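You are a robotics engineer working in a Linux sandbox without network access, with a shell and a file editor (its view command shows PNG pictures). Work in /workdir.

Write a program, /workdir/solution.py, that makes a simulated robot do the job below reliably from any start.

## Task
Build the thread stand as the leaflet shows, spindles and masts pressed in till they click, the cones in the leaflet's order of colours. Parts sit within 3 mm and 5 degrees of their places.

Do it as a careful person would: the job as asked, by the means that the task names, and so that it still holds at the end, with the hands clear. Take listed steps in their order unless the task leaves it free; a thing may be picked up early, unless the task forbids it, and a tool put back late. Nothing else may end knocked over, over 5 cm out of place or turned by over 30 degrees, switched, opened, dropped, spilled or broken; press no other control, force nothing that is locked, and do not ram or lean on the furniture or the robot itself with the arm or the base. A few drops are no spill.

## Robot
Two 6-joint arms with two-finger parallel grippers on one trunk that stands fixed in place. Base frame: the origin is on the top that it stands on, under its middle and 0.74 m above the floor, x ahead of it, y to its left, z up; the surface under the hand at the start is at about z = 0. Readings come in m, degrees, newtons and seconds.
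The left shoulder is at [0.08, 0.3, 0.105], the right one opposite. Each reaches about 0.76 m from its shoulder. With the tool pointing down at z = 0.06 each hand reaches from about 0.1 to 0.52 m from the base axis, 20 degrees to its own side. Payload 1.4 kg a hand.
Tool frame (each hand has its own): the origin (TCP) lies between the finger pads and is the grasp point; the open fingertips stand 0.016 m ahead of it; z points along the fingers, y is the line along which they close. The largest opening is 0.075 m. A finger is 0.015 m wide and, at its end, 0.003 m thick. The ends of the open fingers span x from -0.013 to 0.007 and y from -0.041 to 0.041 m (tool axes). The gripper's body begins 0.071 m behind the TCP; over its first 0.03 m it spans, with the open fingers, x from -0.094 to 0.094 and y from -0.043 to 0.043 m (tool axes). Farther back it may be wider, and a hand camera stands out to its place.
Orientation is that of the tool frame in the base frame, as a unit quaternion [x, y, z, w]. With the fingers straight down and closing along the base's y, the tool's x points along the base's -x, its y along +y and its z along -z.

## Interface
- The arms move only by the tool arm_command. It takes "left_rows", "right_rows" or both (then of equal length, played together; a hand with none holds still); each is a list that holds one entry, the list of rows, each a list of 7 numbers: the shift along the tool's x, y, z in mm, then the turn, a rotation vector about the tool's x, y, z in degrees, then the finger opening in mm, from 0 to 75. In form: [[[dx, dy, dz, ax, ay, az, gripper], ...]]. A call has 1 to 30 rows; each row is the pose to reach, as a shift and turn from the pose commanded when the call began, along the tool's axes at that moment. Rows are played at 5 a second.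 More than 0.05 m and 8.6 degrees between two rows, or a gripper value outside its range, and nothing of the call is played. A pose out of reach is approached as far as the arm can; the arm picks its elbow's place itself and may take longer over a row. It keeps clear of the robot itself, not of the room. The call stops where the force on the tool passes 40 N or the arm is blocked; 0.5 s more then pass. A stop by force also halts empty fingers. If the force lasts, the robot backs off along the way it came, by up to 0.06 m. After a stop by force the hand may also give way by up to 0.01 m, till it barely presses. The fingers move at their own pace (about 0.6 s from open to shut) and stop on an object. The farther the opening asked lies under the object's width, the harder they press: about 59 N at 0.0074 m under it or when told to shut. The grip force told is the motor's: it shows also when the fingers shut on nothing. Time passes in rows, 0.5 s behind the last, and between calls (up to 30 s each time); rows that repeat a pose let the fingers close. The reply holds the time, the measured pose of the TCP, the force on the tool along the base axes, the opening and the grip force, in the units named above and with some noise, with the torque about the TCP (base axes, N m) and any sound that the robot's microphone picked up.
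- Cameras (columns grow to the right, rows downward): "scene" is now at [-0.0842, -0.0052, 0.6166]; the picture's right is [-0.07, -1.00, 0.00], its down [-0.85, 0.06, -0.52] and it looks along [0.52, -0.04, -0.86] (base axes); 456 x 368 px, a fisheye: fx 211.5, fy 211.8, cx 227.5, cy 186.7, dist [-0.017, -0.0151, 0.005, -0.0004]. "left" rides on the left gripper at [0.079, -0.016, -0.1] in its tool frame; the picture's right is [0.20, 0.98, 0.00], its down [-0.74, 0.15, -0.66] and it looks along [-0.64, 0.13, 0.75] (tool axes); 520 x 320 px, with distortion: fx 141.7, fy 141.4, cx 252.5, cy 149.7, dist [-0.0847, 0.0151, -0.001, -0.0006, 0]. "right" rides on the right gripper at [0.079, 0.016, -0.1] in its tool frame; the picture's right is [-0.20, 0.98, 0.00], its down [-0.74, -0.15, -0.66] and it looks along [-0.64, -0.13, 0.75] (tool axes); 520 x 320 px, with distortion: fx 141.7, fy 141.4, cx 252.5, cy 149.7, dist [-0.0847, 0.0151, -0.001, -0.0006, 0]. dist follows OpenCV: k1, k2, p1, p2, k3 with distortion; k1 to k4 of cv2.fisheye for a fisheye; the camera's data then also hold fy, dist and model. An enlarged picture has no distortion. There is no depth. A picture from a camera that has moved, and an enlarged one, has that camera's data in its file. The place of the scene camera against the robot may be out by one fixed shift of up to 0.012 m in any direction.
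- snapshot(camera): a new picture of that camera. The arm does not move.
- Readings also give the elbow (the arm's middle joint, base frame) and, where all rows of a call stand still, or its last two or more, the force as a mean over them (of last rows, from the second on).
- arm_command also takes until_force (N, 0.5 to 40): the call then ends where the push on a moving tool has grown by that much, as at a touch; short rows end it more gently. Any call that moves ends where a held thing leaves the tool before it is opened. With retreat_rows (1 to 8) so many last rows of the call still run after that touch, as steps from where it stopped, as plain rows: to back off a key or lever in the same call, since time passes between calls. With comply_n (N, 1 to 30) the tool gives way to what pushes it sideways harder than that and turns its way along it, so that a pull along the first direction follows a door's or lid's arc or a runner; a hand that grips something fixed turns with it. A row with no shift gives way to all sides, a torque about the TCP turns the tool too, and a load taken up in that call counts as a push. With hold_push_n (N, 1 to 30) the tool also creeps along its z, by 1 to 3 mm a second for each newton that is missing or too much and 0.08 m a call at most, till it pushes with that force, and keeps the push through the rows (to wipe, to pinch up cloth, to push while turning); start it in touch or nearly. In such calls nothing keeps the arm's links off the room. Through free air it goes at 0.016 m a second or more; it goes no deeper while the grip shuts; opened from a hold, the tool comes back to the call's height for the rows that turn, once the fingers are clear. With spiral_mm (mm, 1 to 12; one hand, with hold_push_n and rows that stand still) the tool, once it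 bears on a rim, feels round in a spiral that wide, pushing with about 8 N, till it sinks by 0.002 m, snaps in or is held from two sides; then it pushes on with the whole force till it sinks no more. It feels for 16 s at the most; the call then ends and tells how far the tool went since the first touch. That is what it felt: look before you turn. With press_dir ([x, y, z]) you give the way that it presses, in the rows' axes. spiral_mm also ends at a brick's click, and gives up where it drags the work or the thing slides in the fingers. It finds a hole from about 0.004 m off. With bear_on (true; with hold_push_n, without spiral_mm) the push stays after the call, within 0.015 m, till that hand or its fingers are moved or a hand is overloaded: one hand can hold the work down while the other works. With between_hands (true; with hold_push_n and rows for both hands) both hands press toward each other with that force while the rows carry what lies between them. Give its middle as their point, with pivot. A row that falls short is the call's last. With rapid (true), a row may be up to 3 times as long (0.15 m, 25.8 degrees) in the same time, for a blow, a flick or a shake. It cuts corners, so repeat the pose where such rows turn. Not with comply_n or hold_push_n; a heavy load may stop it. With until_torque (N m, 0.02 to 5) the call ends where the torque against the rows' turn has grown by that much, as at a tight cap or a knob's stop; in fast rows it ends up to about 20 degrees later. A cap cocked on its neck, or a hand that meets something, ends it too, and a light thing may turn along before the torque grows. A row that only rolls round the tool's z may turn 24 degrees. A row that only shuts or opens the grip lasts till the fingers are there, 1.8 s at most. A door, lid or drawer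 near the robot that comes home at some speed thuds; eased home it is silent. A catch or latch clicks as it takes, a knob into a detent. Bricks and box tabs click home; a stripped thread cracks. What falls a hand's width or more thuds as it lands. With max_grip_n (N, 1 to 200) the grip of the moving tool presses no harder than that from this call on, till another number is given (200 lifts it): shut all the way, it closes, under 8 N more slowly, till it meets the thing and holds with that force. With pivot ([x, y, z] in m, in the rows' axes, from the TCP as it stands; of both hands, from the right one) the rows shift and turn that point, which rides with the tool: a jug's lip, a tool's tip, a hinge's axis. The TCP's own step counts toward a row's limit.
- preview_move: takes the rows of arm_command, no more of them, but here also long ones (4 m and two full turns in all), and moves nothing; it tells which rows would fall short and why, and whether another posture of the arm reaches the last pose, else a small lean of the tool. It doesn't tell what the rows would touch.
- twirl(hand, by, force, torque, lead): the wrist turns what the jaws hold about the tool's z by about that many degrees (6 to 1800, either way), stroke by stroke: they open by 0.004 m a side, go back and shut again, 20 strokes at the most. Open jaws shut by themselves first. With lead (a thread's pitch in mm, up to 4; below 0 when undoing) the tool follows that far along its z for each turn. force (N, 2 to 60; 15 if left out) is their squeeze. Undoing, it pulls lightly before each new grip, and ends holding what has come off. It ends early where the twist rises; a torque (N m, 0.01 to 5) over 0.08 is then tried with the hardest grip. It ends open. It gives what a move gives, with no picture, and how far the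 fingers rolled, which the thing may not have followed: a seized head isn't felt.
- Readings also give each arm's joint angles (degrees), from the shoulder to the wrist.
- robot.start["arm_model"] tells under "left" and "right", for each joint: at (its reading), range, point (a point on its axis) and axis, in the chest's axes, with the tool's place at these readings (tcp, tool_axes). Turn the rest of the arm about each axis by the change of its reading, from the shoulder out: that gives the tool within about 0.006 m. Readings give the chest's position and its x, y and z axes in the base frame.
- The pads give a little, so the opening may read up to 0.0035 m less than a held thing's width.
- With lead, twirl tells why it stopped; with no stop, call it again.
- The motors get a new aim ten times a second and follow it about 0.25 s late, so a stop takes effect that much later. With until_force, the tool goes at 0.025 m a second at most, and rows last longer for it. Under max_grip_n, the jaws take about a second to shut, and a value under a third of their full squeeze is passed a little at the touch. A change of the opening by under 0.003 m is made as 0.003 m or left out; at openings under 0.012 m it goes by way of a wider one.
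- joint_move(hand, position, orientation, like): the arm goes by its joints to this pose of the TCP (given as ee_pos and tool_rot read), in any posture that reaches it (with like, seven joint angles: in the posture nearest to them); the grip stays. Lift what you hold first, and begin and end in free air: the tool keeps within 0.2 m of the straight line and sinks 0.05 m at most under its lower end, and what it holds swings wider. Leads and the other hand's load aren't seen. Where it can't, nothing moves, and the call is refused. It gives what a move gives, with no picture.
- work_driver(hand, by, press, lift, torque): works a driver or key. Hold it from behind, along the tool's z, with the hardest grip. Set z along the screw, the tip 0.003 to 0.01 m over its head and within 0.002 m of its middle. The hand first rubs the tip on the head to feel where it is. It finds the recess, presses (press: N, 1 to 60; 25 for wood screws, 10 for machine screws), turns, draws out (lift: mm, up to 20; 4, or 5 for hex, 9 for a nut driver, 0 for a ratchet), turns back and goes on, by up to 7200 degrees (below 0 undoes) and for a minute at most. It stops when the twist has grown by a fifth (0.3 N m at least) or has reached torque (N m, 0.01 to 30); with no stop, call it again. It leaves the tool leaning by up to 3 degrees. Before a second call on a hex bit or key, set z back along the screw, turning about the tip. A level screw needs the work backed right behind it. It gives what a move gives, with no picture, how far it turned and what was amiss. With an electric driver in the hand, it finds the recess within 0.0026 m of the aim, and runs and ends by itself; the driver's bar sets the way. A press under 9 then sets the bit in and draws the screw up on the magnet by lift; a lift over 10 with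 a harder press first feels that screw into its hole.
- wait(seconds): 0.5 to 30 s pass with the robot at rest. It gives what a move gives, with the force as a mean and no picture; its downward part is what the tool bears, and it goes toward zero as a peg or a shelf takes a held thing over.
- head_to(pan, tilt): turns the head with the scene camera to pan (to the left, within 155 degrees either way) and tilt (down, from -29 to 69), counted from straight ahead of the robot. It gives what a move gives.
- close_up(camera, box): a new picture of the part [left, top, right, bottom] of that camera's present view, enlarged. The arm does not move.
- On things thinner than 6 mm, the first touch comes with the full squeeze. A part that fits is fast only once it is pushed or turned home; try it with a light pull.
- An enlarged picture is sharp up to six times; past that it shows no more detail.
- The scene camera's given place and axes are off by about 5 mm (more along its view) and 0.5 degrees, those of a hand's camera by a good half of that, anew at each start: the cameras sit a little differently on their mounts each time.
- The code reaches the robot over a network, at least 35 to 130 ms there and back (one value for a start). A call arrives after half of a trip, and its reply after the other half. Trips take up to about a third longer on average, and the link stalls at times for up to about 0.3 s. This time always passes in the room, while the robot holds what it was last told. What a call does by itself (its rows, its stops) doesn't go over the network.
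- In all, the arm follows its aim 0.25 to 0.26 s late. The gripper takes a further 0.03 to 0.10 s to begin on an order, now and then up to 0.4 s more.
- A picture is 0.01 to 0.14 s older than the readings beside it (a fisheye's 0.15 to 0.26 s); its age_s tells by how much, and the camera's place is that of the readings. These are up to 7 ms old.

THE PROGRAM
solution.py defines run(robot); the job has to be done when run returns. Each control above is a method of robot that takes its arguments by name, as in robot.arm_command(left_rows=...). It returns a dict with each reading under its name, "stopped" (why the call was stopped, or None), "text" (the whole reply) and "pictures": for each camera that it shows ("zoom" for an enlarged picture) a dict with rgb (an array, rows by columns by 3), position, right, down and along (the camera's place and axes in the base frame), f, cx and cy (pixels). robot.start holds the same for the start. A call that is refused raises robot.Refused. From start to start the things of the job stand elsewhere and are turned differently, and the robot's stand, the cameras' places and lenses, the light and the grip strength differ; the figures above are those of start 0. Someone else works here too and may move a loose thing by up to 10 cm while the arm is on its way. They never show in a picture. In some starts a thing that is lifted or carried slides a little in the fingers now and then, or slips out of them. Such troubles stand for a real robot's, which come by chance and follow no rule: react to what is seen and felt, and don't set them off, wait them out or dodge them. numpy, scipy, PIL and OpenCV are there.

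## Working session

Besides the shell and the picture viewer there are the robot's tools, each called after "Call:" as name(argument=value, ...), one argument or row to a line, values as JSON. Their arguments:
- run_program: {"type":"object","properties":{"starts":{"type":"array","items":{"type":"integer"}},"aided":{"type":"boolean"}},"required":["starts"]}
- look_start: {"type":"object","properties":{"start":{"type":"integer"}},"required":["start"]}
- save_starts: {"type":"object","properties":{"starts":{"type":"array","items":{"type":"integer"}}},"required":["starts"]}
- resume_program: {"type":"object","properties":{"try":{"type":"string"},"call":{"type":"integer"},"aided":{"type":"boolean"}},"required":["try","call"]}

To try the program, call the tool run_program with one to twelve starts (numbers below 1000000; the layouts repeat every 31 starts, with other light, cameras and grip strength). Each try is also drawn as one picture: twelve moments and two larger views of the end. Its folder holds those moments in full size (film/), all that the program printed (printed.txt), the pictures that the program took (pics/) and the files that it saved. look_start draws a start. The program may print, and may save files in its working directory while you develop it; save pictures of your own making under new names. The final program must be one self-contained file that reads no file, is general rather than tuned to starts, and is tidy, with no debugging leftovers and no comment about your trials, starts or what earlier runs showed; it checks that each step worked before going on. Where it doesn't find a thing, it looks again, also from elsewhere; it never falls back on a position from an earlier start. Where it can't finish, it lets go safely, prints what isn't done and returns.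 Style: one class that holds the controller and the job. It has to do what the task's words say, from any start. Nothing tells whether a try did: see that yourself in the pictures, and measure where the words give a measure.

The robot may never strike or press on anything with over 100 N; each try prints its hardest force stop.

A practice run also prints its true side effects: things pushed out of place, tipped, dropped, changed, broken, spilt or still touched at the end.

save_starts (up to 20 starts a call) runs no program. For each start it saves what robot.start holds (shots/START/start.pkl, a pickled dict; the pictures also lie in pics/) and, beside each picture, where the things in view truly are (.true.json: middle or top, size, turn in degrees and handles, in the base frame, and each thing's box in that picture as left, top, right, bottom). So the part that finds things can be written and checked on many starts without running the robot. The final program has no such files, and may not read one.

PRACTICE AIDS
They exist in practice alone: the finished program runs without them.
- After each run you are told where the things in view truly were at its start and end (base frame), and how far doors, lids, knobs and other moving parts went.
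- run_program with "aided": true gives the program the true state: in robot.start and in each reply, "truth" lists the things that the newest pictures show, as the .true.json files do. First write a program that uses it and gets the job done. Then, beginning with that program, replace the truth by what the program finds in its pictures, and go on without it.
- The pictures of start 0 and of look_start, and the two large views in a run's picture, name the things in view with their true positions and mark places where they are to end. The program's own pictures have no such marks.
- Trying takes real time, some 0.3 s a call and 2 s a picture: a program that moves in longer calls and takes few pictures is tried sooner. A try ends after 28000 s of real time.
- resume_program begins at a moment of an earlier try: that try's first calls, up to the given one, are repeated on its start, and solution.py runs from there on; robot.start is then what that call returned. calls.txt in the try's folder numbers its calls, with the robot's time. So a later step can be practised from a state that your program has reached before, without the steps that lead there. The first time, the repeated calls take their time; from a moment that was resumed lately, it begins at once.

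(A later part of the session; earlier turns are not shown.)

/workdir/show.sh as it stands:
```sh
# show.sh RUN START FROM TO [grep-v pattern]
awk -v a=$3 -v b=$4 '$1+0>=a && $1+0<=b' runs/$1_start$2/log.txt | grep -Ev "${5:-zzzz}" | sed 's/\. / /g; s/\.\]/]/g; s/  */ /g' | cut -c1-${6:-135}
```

Call:
run_program(
  starts=[288,311,313,316,319,320,322,323,325,327,328,329],
)

```text
start 288: the program ran to its end; ended at 1212 s after 884 calls; force stops 0; side effects: none; picture: runs/033_start288/film.png
truly, at the start (base frame, m): stand base middle [0.351, -0.117, 0.018], turned -88.0 degrees; cone holder middle [0.447, 0.029, 0.031], turned 148.0 degrees; machine cone middle [0.432, 0.215, 0.054], turned 32.0 degrees; cone holder middle [0.47, -0.04, 0.031], turned 2.0 degrees; machine cone middle [0.181, 0.083, 0.054], turned 135.0 degrees; cone holder middle [0.473, -0.113, 0.031], turned 2.0 degrees; machine cone middle [0.445, 0.127, 0.054], turned -82.0 degrees; cone holder middle [0.476, -0.186, 0.031], turned 2.0 degrees; machine cone middle [0.21, 0.299, 0.019], turned -179.0 degrees; cone holder middle [0.587, -0.407, 0.031], turned -110.0 degrees; machine cone middle [0.356, 0.195, 0.054], turned -158.0 degrees; guide bar middle [0.248, -0.148, 0.024], turned -92.0 degrees; spindle middle [0.246, -0.372, 0.071], turned 2.0 degrees; spindle middle [0.288, -0.37, 0.071], turned 2.0 degrees; spindle middle [0.33, -0.368, 0.071], turned 2.0 degrees; spindle middle [0.372, -0.367, 0.071], turned 2.0 degrees
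truly, at the end (base frame, m): stand base middle [0.351, -0.117, 0.018], turned -88.0 degrees; cone holder middle [0.366, -0.233, 0.055], turned 105.0 degrees; machine cone middle [0.358, -0.002, 0.082], turned -27.0 degrees; cone holder middle [0.357, -0.001, 0.055], turned 14.0 degrees; machine cone middle [0.358, -0.061, 0.082], turned 131.0 degrees; cone holder middle [0.359, -0.06, 0.055], turned 16.0 degrees; machine cone middle [0.361, -0.118, 0.082], turned -70.0 degrees; cone holder middle [0.361, -0.118, 0.055], turned 34.0 degrees; machine cone middle [0.362, -0.175, 0.082], turned 78.0 degrees; cone holder middle [0.363, -0.175, 0.055], turned -117.0 degrees; machine cone middle [0.366, -0.233, 0.082], turned -176.0 degrees; guide bar middle [0.361, -0.117, 0.17], turned -88.0 degrees; mast middle [0.355, 0.038, 0.098], turned 53.0 degrees; mast middle [0.367, -0.272, 0.098], turned 52.0 degrees; pink banded cone middle [0.065, 0.605, 0.048], turned 0.0 degrees; orange banded cone middle [0.065, 0.527, 0.048], turned 70.0 degrees
the stand is built

start 311: the program ran to its end; ended at 1165 s after 911 calls; force stops 0; side effects: none; picture: runs/033_start311/film.png
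truly, at the start (base frame, m): stand base middle [0.359, -0.103, 0.018], turned -90.0 degrees; cone holder middle [0.178, -0.055, 0.029], turned -167.0 degrees; machine cone middle [0.461, -0.018, 0.054], turned -134.0 degrees; cone holder middle [0.522, 0.152, 0.031], turned 133.0 degrees; machine cone middle [0.463, 0.229, 0.054], turned 151.0 degrees; cone holder middle [0.48, -0.103, 0.031], turned 0.0 degrees; machine cone middle [0.121, 0.082, 0.019], turned -100.0 degrees; cone holder middle [0.53, -0.423, 0.031], turned 108.0 degrees; machine cone middle [0.233, 0.231, 0.054], turned -10.0 degrees; cone holder middle [0.365, -0.429, 0.031], turned -158.0 degrees; machine cone middle [0.38, 0.176, 0.054], turned 114.0 degrees; guide bar middle [0.245, -0.103, 0.024], turned -90.0 degrees; spindle middle [0.244, -0.353, 0.071], turned 0.0 degrees; spindle middle [0.286, -0.353, 0.071], turned 0.0 degrees; spindle middle [0.328, -0.353, 0.071], turned 0.0 degrees; spindle middle [0.37, -0.353, 0.071], turned 0.0 degrees
truly, at the end (base frame, m): stand base middle [0.359, -0.103, 0.018], turned -90.0 degrees; cone holder middle [0.367, -0.219, 0.055], turned -178.0 degrees; machine cone middle [0.369, 0.013, 0.082], turned -166.0 degrees; cone holder middle [0.369, 0.013, 0.055], turned 52.0 degrees; machine cone middle [0.369, -0.044, 0.082], turned 91.0 degrees; cone holder middle [0.369, -0.044, 0.055], turned 29.0 degrees; machine cone middle [0.367, -0.103, 0.082], turned 79.0 degrees; cone holder middle [0.368, -0.161, 0.055], turned -179.0 degrees; machine cone middle [0.368, -0.161, 0.082], turned -29.0 degrees; cone holder middle [0.368, -0.103, 0.055], turned -58.0 degrees; machine cone middle [0.367, -0.218, 0.082], turned 104.0 degrees; guide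 bar middle [0.367, -0.103, 0.17], turned -90.0 degrees; mast middle [0.369, 0.052, 0.098], turned 53.0 degrees; mast middle [0.367, -0.258, 0.098], turned 40.0 degrees; pink banded cone middle [0.065, 0.605, 0.048], turned 0.0 degrees; orange banded cone middle [0.065, 0.527, 0.048], turned 70.0 degrees
the stand is built

start 313: the program ran to its end; ended at 1132 s after 851 calls; force stops 0; side effects: none; picture: runs/033_start313/film.png
truly, at the start (base frame, m): stand base middle [0.358, -0.1, 0.018], turned -90.0 degrees; cone holder middle [0.483, 0.105, 0.031], turned 113.0 degrees; machine cone middle [0.314, 0.125, 0.054], turned -115.0 degrees; cone holder middle [0.174, 0.003, 0.029], turned -173.0 degrees; machine cone middle [0.269, 0.212, 0.054], turned -101.0 degrees; cone holder middle [0.47, -0.137, 0.031], turned -33.0 degrees; machine cone middle [0.118, 0.137, 0.019], turned -89.0 degrees; cone holder middle [0.478, -0.271, 0.031], turned 148.0 degrees; machine cone middle [0.476, 0.233, 0.054], turned 152.0 degrees; cone holder middle [0.452, -0.436, 0.031], turned -176.0 degrees; machine cone middle [0.341, 0.194, 0.054], turned -165.0 degrees; guide bar middle [0.262, -0.101, 0.024], turned -86.0 degrees; spindle middle [0.244, -0.35, 0.071], turned 0.0 degrees; spindle middle [0.286, -0.35, 0.071], turned 0.0 degrees; spindle middle [0.328, -0.35, 0.071], turned 0.0 degrees; spindle middle [0.37, -0.35, 0.071], turned 0.0 degrees
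truly, at the end (base frame, m): stand base middle [0.358, -0.1, 0.018], turned -90.0 degrees; cone holder middle [0.367, 0.016, 0.055], turned 64.0 degrees; machine cone middle [0.367, 0.016, 0.082], turned -154.0 degrees; cone holder middle [0.368, -0.216, 0.055], turned -166.0 degrees; machine cone middle [0.368, -0.041, 0.082], turned -171.0 degrees; cone holder middle [0.367, -0.042, 0.055], turned -14.0 degrees; machine cone middle [0.369, -0.101, 0.082], turned 26.0 degrees; cone holder middle [0.368, -0.1, 0.055], turned -131.0 degrees; machine cone middle [0.368, -0.158, 0.082], turned 92.0 degrees; cone holder middle [0.368, -0.158, 0.055], turned -79.0 degrees; machine cone middle [0.369, -0.217, 0.082], turned -175.0 degrees; guide bar middle [0.367, -0.1, 0.17], turned -90.0 degrees; mast middle [0.368, 0.055, 0.098], turned 60.0 degrees; mast middle [0.368, -0.255, 0.098], turned 60.0 degrees; pink banded cone middle [0.065, 0.605, 0.048], turned 0.0 degrees; orange banded cone middle [0.065, 0.527, 0.048], turned 70.0 degrees
the stand is built

start 316: the program ran to its end; ended at 1174 s after 847 calls; force stops 0; side effects: none; picture: runs/033_start316/film.png
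truly, at the start (base frame, m): stand base middle [0.358, -0.1, 0.018], turned -90.0 degrees; cone holder middle [0.483, 0.213, 0.031], turned -133.0 degrees; machine cone middle [0.494, 0.088, 0.054], turned -1.0 degrees; cone holder middle [0.461, -0.037, 0.031], turned 141.0 degrees; machine cone middle [0.255, 0.33, 0.019], turned 2.0 degrees; cone holder middle [0.467, -0.175, 0.031], turned 47.0 degrees; machine cone middle [0.295, 0.159, 0.054], turned 76.0 degrees; cone holder middle [0.574, -0.41, 0.031], turned 121.0 degrees; machine cone middle [0.113, 0.088, 0.019], turned 101.0 degrees; cone holder middle [0.479, -0.271, 0.031], turned 85.0 degrees; machine cone middle [0.41, 0.149, 0.054], turned 11.0 degrees; guide bar middle [0.185, -0.121, 0.012], turned -76.0 degrees; spindle middle [0.244, -0.35, 0.071], turned 0.0 degrees; spindle middle [0.286, -0.35, 0.071], turned 0.0 degrees; spindle middle [0.328, -0.35, 0.071], turned 0.0 degrees; spindle middle [0.37, -0.35, 0.071], turned 0.0 degrees
truly, at the end (base frame, m): stand base middle [0.359, -0.1, 0.018], turned -90.0 degrees; cone holder middle [0.368, -0.041, 0.055], turned 176.0 degrees; machine cone middle [0.369, 0.017, 0.082], turned -41.0 degrees; cone holder middle [0.368, 0.017, 0.055], turned 141.0 degrees; machine cone middle [0.368, -0.041, 0.082], turned 142.0 degrees; cone holder middle [0.368, -0.099, 0.055], turned 76.0 degrees; machine cone middle [0.368, -0.1, 0.082], turned 75.0 degrees; cone holder middle [0.368, -0.216, 0.055], turned 160.0 degrees; machine cone middle [0.367, -0.159, 0.082], turned 107.0 degrees; cone holder middle [0.367, -0.158, 0.055], turned 155.0 degrees; machine cone middle [0.367, -0.216, 0.082], turned 1.0 degrees; guide bar middle [0.368,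 -0.1, 0.17], turned -90.0 degrees; mast middle [0.368, 0.055, 0.098], turned 50.0 degrees; mast middle [0.368, -0.255, 0.098], turned 50.0 degrees; pink banded cone middle [0.065, 0.605, 0.048], turned 0.0 degrees; orange banded cone middle [0.065, 0.527, 0.048], turned 70.0 degrees
the stand is built

start 319: the program ran to its end; ended at 1321 s after 1008 calls; force stops 0; side effects: none; picture: runs/033_start319/film.png
truly, at the start (base frame, m): stand base middle [0.351, -0.117, 0.018], turned -88.0 degrees; cone holder middle [0.447, 0.029, 0.031], turned 148.0 degrees; machine cone middle [0.432, 0.215, 0.054], turned 32.0 degrees; cone holder middle [0.47, -0.04, 0.031], turned 2.0 degrees; machine cone middle [0.181, 0.083, 0.054], turned 135.0 degrees; cone holder middle [0.473, -0.113, 0.031], turned 2.0 degrees; machine cone middle [0.445, 0.127, 0.054], turned -82.0 degrees; cone holder middle [0.476, -0.186, 0.031], turned 2.0 degrees; machine cone middle [0.21, 0.299, 0.019], turned -179.0 degrees; cone holder middle [0.587, -0.407, 0.031], turned -110.0 degrees; machine cone middle [0.356, 0.195, 0.054], turned -158.0 degrees; guide bar middle [0.248, -0.148, 0.024], turned -92.0 degrees; spindle middle [0.246, -0.372, 0.071], turned 2.0 degrees; spindle middle [0.288, -0.37, 0.071], turned 2.0 degrees; spindle middle [0.33, -0.368, 0.071], turned 2.0 degrees; spindle middle [0.372, -0.367, 0.071], turned 2.0 degrees
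truly, at the end (base frame, m): stand base middle [0.351, -0.117, 0.018], turned -88.0 degrees; cone holder middle [0.357, -0.001, 0.055], turned 100.0 degrees; machine cone middle [0.358, -0.001, 0.082], turned -26.0 degrees; cone holder middle [0.358, -0.059, 0.055], turned 22.0 degrees; machine cone middle [0.359, -0.06, 0.082], turned 127.0 degrees; cone holder middle [0.363, -0.175, 0.055], turned 13.0 degrees; machine cone middle [0.359, -0.117, 0.082], turned -70.0 degrees; cone holder middle [0.36, -0.117, 0.055], turned 24.0 degrees; machine cone middle [0.363, -0.175, 0.082], turned 63.0 degrees; cone holder middle [0.365, -0.233, 0.055], turned -98.0 degrees; machine cone middle [0.365, -0.232, 0.082], turned -176.0 degrees; guide bar middle [0.36, -0.117, 0.17], turned -88.0 degrees; mast middle [0.354, 0.038, 0.099], turned 54.0 degrees; mast middle [0.367, -0.272, 0.098], turned 52.0 degrees; pink banded cone middle [0.065, 0.605, 0.048], turned 0.0 degrees; orange banded cone middle [0.065, 0.527, 0.048], turned 70.0 degrees
the stand is built

start 320: the program ran to its end; ended at 1128 s after 901 calls; force stops 0; side effects: none; picture: runs/033_start320/film.png
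truly, at the start (base frame, m): stand base middle [0.358, -0.1, 0.018], turned -90.0 degrees; cone holder middle [0.48, 0.046, 0.031], turned 0.0 degrees; machine cone middle [0.128, 0.161, 0.019], turned 90.0 degrees; cone holder middle [0.47, -0.216, 0.031], turned 34.0 degrees; machine cone middle [0.423, 0.222, 0.054], turned -117.0 degrees; cone holder middle [0.478, -0.066, 0.031], turned -17.0 degrees; machine cone middle [0.226, 0.132, 0.054], turned 166.0 degrees; cone holder middle [0.445, -0.416, 0.031], turned 179.0 degrees; machine cone middle [0.335, 0.135, 0.054], turned 150.0 degrees; cone holder middle [0.57, -0.373, 0.031], turned 95.0 degrees; machine cone middle [0.501, 0.166, 0.054], turned -113.0 degrees; guide bar middle [0.245, -0.1, 0.024], turned -90.0 degrees; spindle middle [0.244, -0.35, 0.071], turned 0.0 degrees; spindle middle [0.286, -0.35, 0.071], turned 0.0 degrees; spindle middle [0.328, -0.35, 0.071], turned 0.0 degrees; spindle middle [0.37, -0.35, 0.071], turned 0.0 degrees
truly, at the end (base frame, m): stand base middle [0.358, -0.1, 0.018], turned -90.0 degrees; cone holder middle [0.367, 0.016, 0.055], turned -48.0 degrees; machine cone middle [0.367, 0.015, 0.082], turned -163.0 degrees; cone holder middle [0.369, -0.042, 0.055], turned 85.0 degrees; machine cone middle [0.369, -0.042, 0.082], turned -166.0 degrees; cone holder middle [0.367, -0.1, 0.055], turned 0.0 degrees; machine cone middle [0.367, -0.1, 0.082], turned 166.0 degrees; cone holder middle [0.368, -0.157, 0.055], turned -91.0 degrees; machine cone middle [0.368, -0.158, 0.082], turned 150.0 degrees; cone holder middle [0.368, -0.217, 0.055], turned 106.0 degrees; machine cone middle [0.367, -0.217, 0.082], turned -102.0 degrees; guide bar middle [0.367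, -0.1, 0.171], turned -90.0 degrees; mast middle [0.368, 0.055, 0.098], turned 60.0 degrees; mast middle [0.368, -0.255, 0.099], turned 61.0 degrees; pink banded cone middle [0.065, 0.605, 0.048], turned 0.0 degrees; orange banded cone middle [0.065, 0.527, 0.048], turned 70.0 degrees
the stand is built

start 322: the program ran to its end; ended at 1002 s after 782 calls; force stops 0; side effects: none; picture: runs/033_start322/film.png
truly, at the start (base frame, m): stand base middle [0.358, -0.15, 0.018], turned -90.0 degrees; cone holder middle [0.485, 0.034, 0.031], turned 145.0 degrees; machine cone middle [0.263, 0.173, 0.054], turned 127.0 degrees; cone holder middle [0.48, -0.077, 0.031], turned 0.0 degrees; machine cone middle [0.35, 0.198, 0.054], turned -129.0 degrees; cone holder middle [0.467, -0.153, 0.031], turned -14.0 degrees; machine cone middle [0.255, 0.085, 0.054], turned 100.0 degrees; cone holder middle [0.578, -0.406, 0.031], turned 87.0 degrees; machine cone middle [0.413, 0.12, 0.054], turned -82.0 degrees; cone holder middle [0.464, -0.317, 0.031], turned -112.0 degrees; machine cone middle [0.492, 0.16, 0.054], turned -163.0 degrees; guide bar middle [0.185, -0.099, 0.011], turned 96.0 degrees; spindle middle [0.244, -0.4, 0.071], turned 0.0 degrees; spindle middle [0.286, -0.4, 0.071], turned 0.0 degrees; spindle middle [0.328, -0.4, 0.071], turned 0.0 degrees; mast middle [0.454, -0.4, 0.104], turned 0.0 degrees
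truly, at the end (base frame, m): stand base middle [0.359, -0.15, 0.018], turned -90.0 degrees; cone holder middle [0.368, -0.209, 0.055], turned 125.0 degrees; machine cone middle [0.367, -0.035, 0.082], turned 127.0 degrees; cone holder middle [0.367, -0.034, 0.055], turned 2.0 degrees; machine cone middle [0.368, -0.092, 0.082], turned 171.0 degrees; cone holder middle [0.367, -0.092, 0.055], turned 14.0 degrees; machine cone middle [0.367, -0.15, 0.082], turned 100.0 degrees; cone holder middle [0.368, -0.266, 0.055], turned 100.0 degrees; machine cone middle [0.368, -0.209, 0.082], turned -87.0 degrees; cone holder middle [0.368, -0.15, 0.055], turned -31.0 degrees; machine cone middle [0.368, -0.266, 0.082], turned -163.0 degrees; guide bar middle [0.369, -0.151, 0.17], turned 90.0 degrees; mast middle [0.368, 0.005, 0.098], turned 51.0 degrees; mast middle [0.368, -0.305, 0.098], turned 41.0 degrees; pink banded cone middle [0.065, 0.555, 0.048], turned 0.0 degrees; orange banded cone middle [0.065, 0.477, 0.048], turned 70.0 degrees
the stand is built

start 323: the program ran to its end; ended at 1654 s after 1710 calls; force stops 0; side effects: none; picture: runs/033_start323/film.png
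truly, at the start (base frame, m): stand base middle [0.351, -0.106, 0.018], turned -89.0 degrees; cone holder middle [0.471, 0.041, 0.031], turned 1.0 degrees; machine cone middle [0.351, 0.312, 0.019], turned -163.0 degrees; cone holder middle [0.279, 0.143, 0.031], turned 99.0 degrees; machine cone middle [0.233, 0.214, 0.054], turned 125.0 degrees; cone holder middle [0.491, -0.03, 0.031], turned 6.0 degrees; machine cone middle [0.185, 0.067, 0.054], turned 75.0 degrees; cone holder middle [0.462, -0.113, 0.031], turned 93.0 degrees; machine cone middle [0.475, 0.176, 0.054], turned 152.0 degrees; cone holder middle [0.386, -0.432, 0.031], turned 114.0 degrees; machine cone middle [0.347, 0.116, 0.054], turned 66.0 degrees; guide bar middle [0.237, -0.108, 0.024], turned -89.0 degrees; spindle middle [0.239, -0.358, 0.071], turned 1.0 degrees; spindle middle [0.281, -0.357, 0.071], turned 1.0 degrees; spindle middle [0.323, -0.357, 0.071], turned 1.0 degrees; spindle middle [0.365, -0.356, 0.071], turned 1.0 degrees
truly, at the end (base frame, m): stand base middle [0.351, -0.107, 0.018], turned -89.0 degrees; cone holder middle [0.36, -0.048, 0.055], turned -58.0 degrees; machine cone middle [0.358, 0.01, 0.082], turned -52.0 degrees; cone holder middle [0.359, 0.01, 0.055], turned 33.0 degrees; machine cone middle [0.359, -0.048, 0.082], turned 127.0 degrees; cone holder middle [0.36, -0.106, 0.055], turned 36.0 degrees; machine cone middle [0.359, -0.106, 0.082], turned 64.0 degrees; cone holder middle [0.361, -0.223, 0.055], turned 123.0 degrees; machine cone middle [0.361, -0.165, 0.082], turned 102.0 degrees; cone holder middle [0.361, -0.165, 0.055], turned -147.0 degrees; machine cone middle [0.36, -0.223, 0.082], turned 86.0 degrees; guide bar middle [0.36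, -0.107, 0.17], turned -90.0 degrees; mast middle [0.358, 0.048, 0.098], turned 61.0 degrees; mast middle [0.361, -0.262, 0.098], turned 51.0 degrees; pink banded cone middle [0.065, 0.605, 0.048], turned 0.0 degrees; orange banded cone middle [0.065, 0.527, 0.048], turned 70.0 degrees
the stand is built

start 325: the program ran to its end; ended at 1043 s after 857 calls; force stops 0; side effects: none; picture: runs/033_start325/film.png
truly, at the start (base frame, m): stand base middle [0.349, -0.11, 0.018], turned -92.0 degrees; cone holder middle [0.476, 0.031, 0.031], turned -2.0 degrees; machine cone middle [0.45, 0.215, 0.054], turned -180.0 degrees; cone holder middle [0.473, -0.042, 0.031], turned -2.0 degrees; machine cone middle [0.279, 0.312, 0.019], turned -12.0 degrees; cone holder middle [0.471, -0.254, 0.031], turned -80.0 degrees; machine cone middle [0.207, 0.201, 0.054], turned -147.0 degrees; cone holder middle [0.443, -0.105, 0.031], turned -92.0 degrees; machine cone middle [0.364, 0.104, 0.054], turned -19.0 degrees; cone holder middle [0.358, -0.451, 0.031], turned 53.0 degrees; machine cone middle [0.485, 0.102, 0.054], turned -41.0 degrees; guide bar middle [0.236, -0.106, 0.024], turned -92.0 degrees; spindle middle [0.225, -0.355, 0.071], turned -2.0 degrees; spindle middle [0.267, -0.357, 0.071], turned -2.0 degrees; spindle middle [0.309, -0.359, 0.071], turned -2.0 degrees; spindle middle [0.351, -0.36, 0.071], turned -2.0 degrees
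truly, at the end (base frame, m): stand base middle [0.349, -0.11, 0.018], turned -92.0 degrees; cone holder middle [0.363, 0.006, 0.055], turned -24.0 degrees; machine cone middle [0.362, 0.007, 0.082], turned 118.0 degrees; cone holder middle [0.36, -0.053, 0.055], turned 24.0 degrees; machine cone middle [0.36, -0.054, 0.082], turned -111.0 degrees; cone holder middle [0.358, -0.111, 0.055], turned -12.0 degrees; machine cone middle [0.357, -0.11, 0.082], turned -159.0 degrees; cone holder middle [0.354, -0.226, 0.055], turned -33.0 degrees; machine cone middle [0.356, -0.169, 0.082], turned -12.0 degrees; cone holder middle [0.356, -0.168, 0.055], turned 145.0 degrees; machine cone middle [0.354, -0.227, 0.082], turned -13.0 degrees; guide bar middle [0.358, -0.11, 0.17], turned -92.0 degrees; mast middle [0.364, 0.044, 0.098], turned 48.0 degrees; mast middle [0.352, -0.265, 0.098], turned 48.0 degrees; pink banded cone middle [0.065, 0.605, 0.048], turned 0.0 degrees; orange banded cone middle [0.065, 0.527, 0.048], turned 70.0 degrees
the stand is built

start 327: the program ran to its end; ended at 1353 s after 1027 calls; force stops 0; side effects: none; picture: runs/033_start327/film.png
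truly, at the start (base frame, m): stand base middle [0.358, -0.1, 0.018], turned -90.0 degrees; cone holder middle [0.328, 0.117, 0.031], turned -83.0 degrees; machine cone middle [0.462, 0.139, 0.054], turned 162.0 degrees; cone holder middle [0.449, -0.022, 0.031], turned -92.0 degrees; machine cone middle [0.282, 0.228, 0.054], turned -12.0 degrees; cone holder middle [0.476, 0.057, 0.031], turned -90.0 degrees; machine cone middle [0.113, 0.093, 0.019], turned 97.0 degrees; cone holder middle [0.48, -0.173, 0.031], turned 0.0 degrees; machine cone middle [0.47, 0.242, 0.054], turned 10.0 degrees; cone holder middle [0.302, -0.445, 0.031], turned -33.0 degrees; machine cone middle [0.385, 0.238, 0.054], turned 5.0 degrees; guide bar middle [0.2, -0.125, 0.017], turned 74.0 degrees; spindle middle [0.244, -0.35, 0.071], turned 0.0 degrees; spindle middle [0.286, -0.35, 0.071], turned 0.0 degrees; spindle middle [0.328, -0.35, 0.071], turned 0.0 degrees; mast middle [0.454, -0.344, 0.104], turned 0.0 degrees
truly, at the end (base frame, m): stand base middle [0.358, -0.1, 0.018], turned -90.0 degrees; cone holder middle [0.369, 0.016, 0.055], turned -132.0 degrees; machine cone middle [0.368, 0.017, 0.082], turned 112.0 degrees; cone holder middle [0.368, -0.216, 0.055], turned -109.0 degrees; machine cone middle [0.368, -0.041, 0.082], turned -82.0 degrees; cone holder middle [0.369, -0.042, 0.055], turned -119.0 degrees; machine cone middle [0.368, -0.101, 0.082], turned -179.0 degrees; cone holder middle [0.368, -0.158, 0.055], turned 31.0 degrees; machine cone middle [0.367, -0.159, 0.082], turned -49.0 degrees; cone holder middle [0.369, -0.1, 0.055], turned 68.0 degrees; machine cone middle [0.368, -0.216, 0.082], turned -5.0 degrees; guide bar middle [0.367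, -0.1, 0.171], turned 90.0 degrees; mast middle [0.368, 0.055, 0.098], turned 51.0 degrees; mast middle [0.368, -0.255, 0.099], turned 50.0 degrees; pink banded cone middle [0.065, 0.605, 0.048], turned 0.0 degrees; orange banded cone middle [0.065, 0.527, 0.048], turned 70.0 degrees
the stand is built

start 328: the program ran to its end; ended at 1207 s after 892 calls; force stops 0; side effects: none; picture: runs/033_start328/film.png
truly, at the start (base frame, m): stand base middle [0.358, -0.1, 0.018], turned -90.0 degrees; cone holder middle [0.448, 0.139, 0.031], turned 154.0 degrees; machine cone middle [0.529, 0.148, 0.054], turned -177.0 degrees; cone holder middle [0.48, -0.027, 0.031], turned 0.0 degrees; machine cone middle [0.119, 0.161, 0.019], turned 83.0 degrees; cone holder middle [0.48, -0.1, 0.031], turned 0.0 degrees; machine cone middle [0.45, 0.056, 0.054], turned 90.0 degrees; cone holder middle [0.498, -0.418, 0.031], turned 10.0 degrees; machine cone middle [0.351, 0.226, 0.054], turned 174.0 degrees; cone holder middle [0.478, -0.188, 0.031], turned -147.0 degrees; machine cone middle [0.12, 0.115, 0.019], turned -78.0 degrees; guide bar middle [0.245, -0.1, 0.024], turned -90.0 degrees; spindle middle [0.244, -0.35, 0.071], turned 0.0 degrees; spindle middle [0.286, -0.35, 0.071], turned 0.0 degrees; spindle middle [0.328, -0.35, 0.071], turned 0.0 degrees; spindle middle [0.37, -0.35, 0.071], turned 0.0 degrees
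truly, at the end (base frame, m): stand base middle [0.358, -0.1, 0.018], turned -90.0 degrees; cone holder middle [0.369, 0.016, 0.055], turned 78.0 degrees; machine cone middle [0.368, 0.016, 0.082], turned 133.0 degrees; cone holder middle [0.368, -0.1, 0.055], turned -4.0 degrees; machine cone middle [0.367, -0.042, 0.082], turned -134.0 degrees; cone holder middle [0.367, -0.158, 0.055], turned 30.0 degrees; machine cone middle [0.367, -0.1, 0.082], turned 140.0 degrees; cone holder middle [0.368, -0.215, 0.055], turned 89.0 degrees; machine cone middle [0.368, -0.159, 0.082], turned 171.0 degrees; cone holder middle [0.367, -0.042, 0.055], turned -107.0 degrees; machine cone middle [0.368, -0.215, 0.082], turned -75.0 degrees; guide bar middle [0.367, -0.1, 0.17], turned -90.0 degrees; mast middle [0.368, 0.055, 0.098], turned 60.0 degrees; mast middle [0.368, -0.255, 0.098], turned 50.0 degrees; pink banded cone middle [0.065, 0.605, 0.048], turned 0.0 degrees; orange banded cone middle [0.065, 0.527, 0.048], turned 70.0 degrees
the stand is built

start 329: the program ran to its end; ended at 1370 s after 1104 calls; force stops 0; side effects: none; picture: runs/033_start329/film.png
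truly, at the start (base frame, m): stand base middle [0.352, -0.138, 0.018], turned -92.0 degrees; cone holder middle [0.477, 0.004, 0.031], turned -2.0 degrees; machine cone middle [0.414, 0.095, 0.054], turned -2.0 degrees; cone holder middle [0.481, 0.079, 0.031], turned 135.0 degrees; machine cone middle [0.273, 0.105, 0.054], turned -100.0 degrees; cone holder middle [0.48, -0.077, 0.031], turned -34.0 degrees; machine cone middle [0.469, 0.166, 0.054], turned -89.0 degrees; cone holder middle [0.448, -0.165, 0.031], turned -88.0 degrees; machine cone middle [0.198, 0.096, 0.054], turned -9.0 degrees; cone holder middle [0.449, -0.293, 0.031], turned -164.0 degrees; machine cone middle [0.158, 0.258, 0.019], turned -154.0 degrees; guide bar middle [0.192, -0.155, 0.012], turned -86.0 degrees; spindle middle [0.231, -0.385, 0.071], turned -2.0 degrees; spindle middle [0.273, -0.386, 0.071], turned -2.0 degrees; mast middle [0.441, -0.391, 0.104], turned -2.0 degrees; mast middle [0.483, -0.392, 0.104], turned -2.0 degrees
truly, at the end (base frame, m): stand base middle [0.352, -0.138, 0.018], turned -92.0 degrees; cone holder middle [0.365, -0.022, 0.055], turned -56.0 degrees; machine cone middle [0.365, -0.022, 0.082], turned -42.0 degrees; cone holder middle [0.357, -0.255, 0.055], turned 94.0 degrees; machine cone middle [0.362, -0.082, 0.082], turned -91.0 degrees; cone holder middle [0.362, -0.081, 0.055], turned -5.0 degrees; machine cone middle [0.36, -0.138, 0.082], turned -81.0 degrees; cone holder middle [0.359, -0.197, 0.055], turned -60.0 degrees; machine cone middle [0.358, -0.197, 0.082], turned -10.0 degrees; cone holder middle [0.361, -0.139, 0.055], turned -95.0 degrees; machine cone middle [0.357, -0.256, 0.082], turned 129.0 degrees; guide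 bar middle [0.361, -0.138, 0.17], turned -91.0 degrees; mast middle [0.365, 0.016, 0.098], turned 38.0 degrees; mast middle [0.357, -0.294, 0.098], turned 54.0 degrees; pink banded cone middle [0.065, 0.555, 0.048], turned 0.0 degrees; orange banded cone middle [0.065, 0.477, 0.048], turned 70.0 degrees
the stand is built
```

```bash
cd /workdir && rm -rf src_v14 && cp -r src src_v14 && for s in 288 311 313 316 319 320 322 323 325 327 328 329; do echo "== $s"; grep PRINT runs/033_start$s/log.txt | grep -v "stand is built" | cut -c1-130; done
```

```text
== 288
 298 PRINT trying again: a holder is not where it was
 638 PRINT trying again: the cone cannot be put down in this grip
 639 PRINT trying again: the cone cannot be put down in this grip
 640 PRINT trying again: the cone cannot be put down in this grip
 641 PRINT trying again: the cone cannot be put down in this grip
== 311
== 313
== 316
== 319
 270 PRINT trying again: the right arm stopped: stopped in row 10 (right hand): the held thing left the tool; the commanded pose i
 740 PRINT trying again: the left arm stopped: stopped in row 5 (left hand): the held thing left the tool; the commanded pose is n
 793 PRINT trying again: the right arm stopped: stopped in row 5 (right hand): the held thing left the tool; the commanded pose is
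== 320
 393 PRINT trying again: the right arm stopped: stopped in row 5 (right hand): the held thing left the tool; the commanded pose is
 597 PRINT trying again: the right arm stopped: stopped in row 5 (right hand): the held thing left the tool; the commanded pose is
== 322
 408 PRINT trying again: a holder is not where it was
== 323
1055 PRINT trying again: the guide bar does not go in
1467 PRINT trying again: the guide bar does not go in
== 325
== 327
 263 PRINT trying again: the fingers did not close on the spindle
 288 PRINT trying again: the fingers did not close on the spindle
 327 PRINT trying again: the fingers did not close on the spindle
 352 PRINT trying again: the fingers did not close on the spindle
== 328
 579 PRINT trying again: the left arm stopped: stopped in row 5 (left hand): the held thing left the tool; the commanded pose is n
== 329
 351 PRINT trying again: a holder is not where it was
```

```bash
cd /workdir && sh show.sh 033 288 618 660 'insp|reg True' 190; echo; sh show.sh 033 323 835 1130 'insp|reg True|settle|track' 135 | head -90
```

```text
 619 travel right p[216 220 79] hd 99 tilt 45 err [ 0.8 -1.3 11.9] 0.1s
 619 reg False [0 0 0] 0
 621 fit cone d [-1.3 0.2 -0.3] [-0.1 -0.5 -1.1] m 0.47 s 0.92 dr [ 1.9 -1.5 0.9] nv 2 c [206.9 304.1 19.1] lean 95.8 
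 621 fit cone d [-1.4 -0.5 1.8] [-0.7 -2.1 -0.6] m 0.52 s 0.93 dr [ 2.3 -3 0.5] nv 2 c [206.5 303.3 20.7] lean 96.4 
 621 fit cone d [-0.5 -0.8 1.3] [ 0 -0.7 0.2] m 0.55 s 0.93 dr [ 2.9 -3.2 -0.6] nv 2 c [205.9 302.4 22.1] lean 96.4 
 622 glide [213.8 229.7 68.4] err [ 0.2 -1.5 2.3] F [-1.7 -3.7 0.1] w 66.5
 623 glide [209.1 261.1 36.5] err [ 1.4 -3.1 1.2] F [-1.8 -3.8 0.2] w 66.5
 624 glide [207.9 269 28.5] err [ 1.6 -1.7 2.7] F [-1 -4.1 0.3] w 66.5
 628 settle 4 [-0.9 -0.6 -0.7]
 629 fingers 44.7
 630 glide [207.7 269.8 69.5] err [ 0 -1.1 -4.5] F [ 1.1 3 -1.6] w 44.7
 631 travel right p[287 144 71] hd 47 tilt 46 err [-2.9 -0.4 -2.7] 0.0s
 632 reg False [0 0 0] 0
 634 fit cone d [ 0.2 1.3 -0.9] [-0.8 0.8 0 ] m 0.23 s 0.34 dr [0 0 0] nv 2 c [305.3 167.3 60 ] lean 96.2 
 636 fit cone d [ 0.3 1.3 -0.4] [-2.2 2 -0 ] m 0.21 s 0.34 dr [0 0 0] nv 2 c [305.2 167.1 58.9] lean 98.0 
 638 fit cone d [ 6.2 7.6 39.5] [ 0.5 -0.3 0 ] m 0.26 s 0.31 dr [-0.3 -0.2 0.1] nv 2 c [311.4 173.7 101.8] lean 94.5 
 638 PRINT trying again: the cone cannot be put down in this grip
 639 PRINT trying again: the cone cannot be put down in this grip
 640 PRINT trying again: the cone cannot be put down in this grip
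 641 PRINT trying again: the cone cannot be put down in this grip
 642 glide [286.5 142.8 -8.4] err [10.9 18.3 41.3] F [-1 -2.7 9 ] w 44.9
 643 fingers 66.8
 646 travel right p[ 8 -667 289] hd -98 tilt 33 err [ 1.4 -2.1 0.5] 0.1s
 649 found cone white [320.5 187.5 26.3] lean 96 match 0.65 seen 1.00 
 650 === cone white -> a free place 27s cost 10.3 left [321 188 26] lean 96 grip 65/61 | take 1.9 p[329 199 32] hd -118 tilt 32 open 61 | put 5.7 p[301 169 67] hd -20 tilt 65
 652 travel left p[329 199 102] hd -118 tilt 32 err [-0.9 -0.2 -0.5] 0.6s
 655 fit cone d [0.7 0.1 1.6] [-0.8 1.5 0.1] m 0.63 s 1.00 dr [1.5 1 1.5] nv 2 c [321 187.6 26.5] lean 97.4 
 655 fit cone d [0.7 0.2 1.8] [-3.9 -1.4 0.5] m 0.63 s 1.00 dr [1.4 1 1.5] nv 2 c [321.1 187.6 26.5] lean 97.7 
 655 fit cone d [-1 -0.4 1.7] [-0.4 0 -0.1] m 0.63 s 1.00 dr [2.5 1.2 0.8] nv 2 c [320.1 187.2 28 ] lean 98.0 
 656 glide [331 200.1 86.2] err [-0.4 0.6 -0 ] F [0.9 0.2 2 ] w 61.2
 657 glide [331 200.1 44.2] err [-0.5 0.5 -0.1] F [0.4 0.4 1 ] w 61.2
 658 glide [331 200.1 33.7] err [-0.4 0.1 0.2] F [-0.2 -0.1 1.3] w 61.2
 658 settle 0 [ 0.4 -0.1 -0.2]
 659 fingers 36.6
 660 glide [330.6 199.7 73.2] err [ 0.3 0.2 -1.4] F [ 1.4 -0.3 -1.1] w 36.6

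 845 fit bar d [ 0.1 0.2 -0.2] [0.1 0.2 0.1] m 0.74 s 0.59 dr [0.1 0 0 ] nv 2 c [350.7 -99 191.8] lean 0.7 
 846 dip [-0.1 0.8 5.2 -0.4 0.7 2.4] -> [-0.2 -0.3 -1.1 -0.7 -0.3 -1.7]
 847 glide [348.4 -63.9 188.5] err [ 1 -0.5 4.5 0.5 -0.5 3.3] F [ 2 -2.7 2.7] w 21.6
 848 glide [348.4 -63.9 206.5] err [-0.1 -0.4 2.1 0.1 -0.4 0.8] F [-2.1 1.4 -2.9] w 21.6
 850 fit bar d [-0.1 0.4 -0.4] [1.8 0.2 0.1] m 0.75 s 0.58 dr [-0.2 0 -0.1] nv 2 c [350.9 -99.5 197 ] lean 1.6 
 850 fit bar d [0 0 0.1] [-0.1 0 0 ] m 0.75 s 0.58 dr [-0.1 0 -0.2] nv 2 c [351 -99.6 197 ] lean 1.6 
 852 fit mast d [-0.1 -0.1 0 ] [-0.3 0.2 0 ] m 0.63 s 0.79 dr [0 0 0] nv 1 c [350 55.6 98 ] lean 0.4 
 853 fit mast d [-0 -0.1 0 ] [-0.5 0.2 -0 ] m 0.58 s 0.77 dr [0 0 0] nv 1 c [ 352.3 -254.2 98 ] lean 0.5 
 853 pins [0.6 1.1 0.4 1.1]
 853 AIM the guide bar
 856 fit bar d [-0 0.9 0.3] [-0 0.2 0 ] m 0.73 s 0.58 dr [0.2 0.1 0.3] nv 2 c [350.2 -98.9 197.2] lean 1.6 
 857 glide [348.2 -63.3 204.3] err [-2 -1.3 -5.9 -0.8 -1.2 -4.5] F [-0.4 0.2 -3 ] w 21.6
 862 fit bar d [-0 -0.9 -0.2] [ 0.1 0.2 -0 ] m 0.75 s 0.58 dr [-0.1 -0.1 -0.2] nv 2 c [351.4 -98.5 192.7] lean 0.9 
 863 dip [0.7 1.2 5 0.2 1.2 4.1] -> [ 2 0.9 -5.2 0.6 0.9 -1.3]
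 864 glide [348.9 -63 187.7] err [ 1.3 -0.3 5.1 0.6 -0.4 4.1] F [ 2.5 -3.3 2.5] w 21.6
 865 glide [348.9 -63 205.7] err [ 0.5 -0 5.2 -0 -0 3.1] F [-3.3 2.7 -3 ] w 21.6
 867 fit bar d [ 0.4 0.5 -0.4] [1.4 0.1 0.1] m 0.76 s 0.57 dr [-0.3 -0 -0.2] nv 2 c [352 -98.3 199.8] lean 1.2 
 867 fit bar d [ 0.1 0.1 -0.3] [0.1 0.1 0 ] m 0.76 s 0.57 dr [-0.1 -0 -0.1] nv 2 c [352.2 -98.9 199.3] lean 1.4 
 869 fit mast d [-0.1 -0.1 0 ] [-0.3 0.2 0 ] m 0.62 s 0.79 dr [0 0 0] nv 1 c [350 55.6 98 ] lean 0.4 
 870 fit mast d [-0 -0.2 0 ] [-0.7 0.1 -0 ] m 0.64 s 0.77 dr [0 0 0] nv 1 c [ 352.2 -254 98 ] lean 0.7 
 870 pins [0.5 1.3 0.3 1.3]
 870 AIM the guide bar
 873 fit bar d [ 0 -0.3 -0.2] [0.1 0 0 ] m 0.76 s 0.57 dr [-0 -0 -0] nv 2 c [351.7 -98.6 199.8] lean 1.3 
 874 glide [346.8 -61.6 204.1] err [ 0.4 -1.5 -8.3 1.2 -1.5 -5.7] F [ 2 -3.2 1.2] w 21.6
 881 fit bar d [ 0.1 -0.1 -0.3] [0.2 0.1 0 ] m 0.75 s 0.57 dr [ 0 -0 -0] nv 2 c [349.7 -98.1 193.7] lean 0.5 
 882 dip [-1 1.7 6.3 -1.3 1.6 5 ] -> [ 0.2 0.5 -5.6 -0.8 0.4 -2.4]
 883 glide [347.5 -62.2 187.6] err [ 1.9 -1 7.2 1 -1 4 ] F [ 2.3 -2.4 2.9] w 21.6
 884 glide [347.5 -62.2 205.6] err [ 0.9 -0.7 4.3 0.6 -0.7 1.4] F [-3.1 3 -3.1] w 21.6
 886 fit bar d [ 0.1 0.5 -0.4] [ 1.5 -0 -0 ] m 0.74 s 0.65 dr [-0.3 -0.1 -0.4] nv 2 c [351.3 -98.6 198.4] lean 1.2 
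 886 fit bar d [ 0 0.2 -0 ] [0 0 0] m 0.74 s 0.65 dr [-0.2 0 -0.6] nv 2 c [351.4 -99.1 198.3] lean 1.2 
 888 fit mast d [-0.2 -0.1 0 ] [-0.3 0.6 0 ] m 0.62 s 0.81 dr [0 0 0] nv 1 c [350.4 55.6 98 ] lean 0.6 
 889 fit mast d [-0 -0.2 0 ] [-0.7 0 0 ] m 0.60 s 0.77 dr [0 0 0] nv 1 c [ 352.1 -253.9 98 ] lean 0.7 
 889 pins [1.5 1.3 0.1 1.3]
 889 AIM the guide bar
 892 fit bar d [ 0 -0.3 -0.1] [-0 -0.1 -0 ] m 0.70 s 0.61 dr [-0.2 -0.1 -0.2] nv 2 c [351.3 -98.9 198.1] lean 1.3 
 893 glide [348.9 -61.6 203.9] err [-0.6 -1.2 -7 0.6 -1.2 -4.9] F [ 1.7 -2.3 0.1] w 21.6
 900 fit bar d [-0.1 0.9 0.1] [-0 0.2 -0 ] m 0.72 s 0.59 dr [-0 -0 0] nv 2 c [352.4 -96.8 192.8] lean 0.4 
 904 fit bar d [-0 -0.5 0.1] [-0 0.1 -0 ] m 0.68 s 0.60 dr [-0 0 0.1] nv 2 c [351.8 -98.8 193.5] lean 0.5 
 905 dip [0.2 1 6.7 1.6 1 4.5] -> [ 1.9 -1.4 -1.2 3.7 -1.4 -2.8]
 906 glide [349.7 -62.7 187 ] err [ 2.3 -4.2 8.7 3.1 -4.2 1.8] F [ 2.6 -2.1 0.9] w 21.6
 907 glide [349.7 -62.7 205 ] err [-1.5 -0.6 2.9 -0.2 -0.6 1.2] F [-5.2 4.5 -4.7] w 21.6
 909 fit bar d [ 0.3 0.7 -0 ] [-0.2 0 0.1] m 0.71 s 0.59 dr [0.3 0.1 0.4] nv 2 c [352.1 -98.4 198 ] lean 0.6 
 909 fit bar d [-0.2 -0.1 -0.2] [ 0 0.3 -0.1] m 0.72 s 0.59 dr [ 0.2 -0.1 0.6] nv 2 c [351.8 -97.9 198.2] lean 0.6 
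 911 fit mast d [0.1 0.3 0 ] [ 1.1 -0.3 -0 ] m 0.55 s 0.78 dr [0 0 0] nv 1 c [349.5 53.9 98 ] lean 1.1 
 912 fit mast d [-0.1 -0 0 ] [-0.1 0.2 -0 ] m 0.64 s 0.77 dr [0 0 0] nv 1 c [ 352.3 -254.7 98 ] lean 0.2 
 912 pins [-0.7 -1.3 0.5 -1.3]
 912 AIM the guide bar
 915 fit bar d [ 0.1 -1 0.1] [0.2 0.1 0.1] m 0.69 s 0.63 dr [0.1 0.1 0.3] nv 2 c [352.4 -98.9 198.1] lean 0.4 
 926 fit bar d [-0.1 0.8 -0.3] [-0.1 -0.1 -0.1] m 0.70 s 0.59 dr [-0.3 -0.1 -0.2] nv 2 c [350.6 -99.1 198.2] lean 0.8 
 937 fit bar d [-0.2 -0.4 0.1] [ 0.1 -0.1 -0.1] m 0.69 s 0.60 dr [-0.2 -0.1 -0.3] nv 2 c [ 350.6 -100.4 197.3] lean 0.3 
 948 fit bar d [-0 0.2 0.1] [-0 0.1 -0 ] m 0.73 s 0.59 dr [-0.1 -0.1 0 ] nv 2 c [350.4 -99.4 195.2] lean 0.3 
 949 dip [-0.3 0.3 7.2 -1 0.3 7.2] -> [ 1.3 -0.1 -3.1 -0.2 -0.1 0.3]
 950 glide [347.7 -64.5 187.1] err [ 1.1 -0.6 7 0.5 -0.6 4.8] F [ 2.3 -1 3 ] w 21.6
 951 glide [347.7 -64.5 205.1] err [0.4 0.4 4.1 0.2 0.3 1.6] F [-2.5 2.8 -2.8] w 21.6
 953 fit bar d [ 0 0.6 -0.2] [ 1.1 0.2 -0.1] m 0.67 s 0.60 dr [-0.2 -0.1 -0.1] nv 2 c [351.3 -99.3 198.7] lean 0.7 
 953 fit bar d [ 0.3 -1.1 -0.8] [ 0.5 -0.1 0.2] m 0.68 s 0.61 dr [-0.3 -0.2 0.2] nv 2 c [351.6 -99.5 198.3] lean 0.9 
 955 fit mast d [-0.2 0.1 0 ] [0.4 0.6 0 ] m 0.61 s 0.79 dr [0 0 0] nv 1 c [350.5 54.8 98 ] lean 0.7 
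 956 fit mast d [-0 0 0] [ 0 0.1 -0 ] m 0.61 s 0.79 dr [0 0 0] nv 1 c [ 352.2 -254.8 98 ] lean 0.1 
 956 pins [ 1.6 -0.5 0.4 -0.5]
 956 AIM the guide bar
 959 fit bar d [ 0.3 -0.8 -0.3] [ 0.1 -0.2 0.1] m 0.66 s 0.60 dr [-0 -0.1 -0.1] nv 2 c [351.7 -99.7 198.3] lean 0.9 
 960 glide [347.6 -64.4 203.6] err [-1.1 -1.2 -6 -0.7 -1.2 -3.6] F [ 2.6 -3.8 1.3] w 21.6
 966 fit bar d [-0 0.7 -0.1] [ 0 0.1 -0.1] m 0.71 s 0.57 dr [-0.1 -0.1 -0.1] nv 2 c [350.3 -99.7 194.5] lean 0.8 
 970 fit bar d [-0.3 0 0.2] [-0.1 0.2 -0.1] m 0.67 s 0.60 dr [-0.2 -0.1 0 ] nv 2 c [ 351 -100.8 195.4] lean 1.0 
 971 dip [-0.9 -1.2 9 0.7 -1.2 5.8] -> [ 2.2 -4 -0.9 3.2 -4 -1.8]
 972 glide [348.5 -65.9 186.8] err [ 2.4 -2.2 11.6 2.2 -2.2 6.2] F [ 2.3 -3.3 3.5] w 21.6
 973 glide [348.5 -65.9 204.8] err [ 0.1 -0.3 3.5 0.3 -0.3 1.7] F [-3.1 2.1 -3.4] w 21.6
 975 fit bar d [ 0.5 -0.4 -0.5] [ 0.8 -0.3 0.2] m 0.66 s 0.62 dr [-0.5 -0.1 -0.3] nv 2 c [ 352.3 -102 198.1] lean 0.8 
 975 fit bar d [ 0 0.3 -0.2] [0.2 0.1 0.1] m 0.67 s 0.62 dr [-0.5 -0.3 -0.4] nv 2 c [ 352.4 -102.3 197.9] lean 0.8 
 977 fit mast d [-0.2 0.1 0 ] [0.5 0.6 0 ] m 0.62 s 0.75 dr [0 0 0] nv 1 c [350.5 54.7 98 ] lean 0.8 
 978 fit mast d [-0 0.1 0 ] [0.2 0.1 0 ] m 0.61 s 0.79 dr [0 0 0] nv 1 c [ 352.2 -255 98 ] lean 0.2 
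 978 pins [ 1.7 -0.9 0.4 -0.9]
 978 AIM the guide bar
 981 fit bar d [ 0.2 0.7 -0.2] [ 0.1 -0.2 0 ] m 0.68 s 0.61 dr [-0.2 -0.1 -0.1] nv 2 c [ 351.9 -101.3 197.8] lean 1.0 
 982 glide [345.6 -64.2 203.7] err [-0.2 -0.9 -7.6 -0.7 -0.9 -4.2] F [ 1.9 -2.8 0.6] w 21.6
 992 fit bar d [-0.3 0.2 0.5] [-0.2 0.2 -0.2] m 0.63 s 0.62 dr [-0 -0 0.1] nv 2 c [349.3 -99.7 194.1] lean 1.0 
 993 dip [-2.5 -0 7.7 -0.7 -0 4.7] -> [-2 -1.1 -0.7 0.2 -1.1 0.3]
 994 glide [346.5 -65.1 186.6] err [ 1.2 -1.5 8 2 -1.6 4.9] F [ 1.7 -2.3 3 ] w 21.6
 995 glide [346.5 -65.1 204.6] err [-0.3 -0.3 3.2 0.4 -0.3 1.2] F [-2.7 2.1 -2.7] w 21.6
 997 fit bar d [ 0.3 -0.9 -0.8] [1.6 0.1 0.5] m 0.62 s 0.67 dr [-0.4 -0.2 -0.4] nv 2 c [ 350.4 -101.5 197.4] lean 1.2 
 997 fit bar d [ 0.2 -0.7 -0.3] [ 0.2 -0.1 0.1] m 0.62 s 0.67 dr [-0.3 -0.1 -0.4] nv 2 c [ 350.7 -102.2 197.1] lean 1.4 
 999 fit mast d [-0.2 0.1 0 ] [ 0.5 0.6 -0 ] m 0.60 s 0.72 dr [0 0 0] nv 1 c [350.5 54.6 98 ] lean 0.8 
1000 fit mast d [0.1 0.1 0 ] [ 0.4 -0.5 0 ] m 0.57 s 0.76 dr [0 0 0] nv 1 c [ 351.5 -255.3 98 ] lean 0.7 
1000 pins [ 1.7 -1.3 -1.4 -1.3]
1000 AIM the guide bar
1003 fit bar d [ 0.6 1.5 -0.4] [-0 -0.1 -0.3] m 0.64 s 0.60 dr [-0.3 -0.2 -0.1] nv 2 c [350.7 -99.9 197.1] lean 1.2 
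1004 glide [348.2 -65.9 203.6] err [ 0.1 -0.6 -7.3 1 -0.6 -4.1] F [ 2.3 -3.3 0.5] w 21.6
1012 fit bar d [ 0.4 -0.3 0.1] [-0 -0.1 0.2] m 0.63 s 0.59 dr [-0.1 -0.1 0.1] nv 2 c [ 351.5 -100.6 195.3] lean 1.3 
1023 fit bar d [ 0.2 2 -0.3] [0.2 0.1 0.1] m 0.64 s 0.57 dr [ 0.1 -0 0.2] nv 2 c [351.7 -98.6 194.7] lean 1.5 
1034 fit bar d [ 0.4 1.4 -0.4] [ 0.3 -0 0.3] m 0.65 s 0.61 dr [ 0 -0 -0] nv 2 c [354.1 -98.6 195 ] lean 1.7 
```

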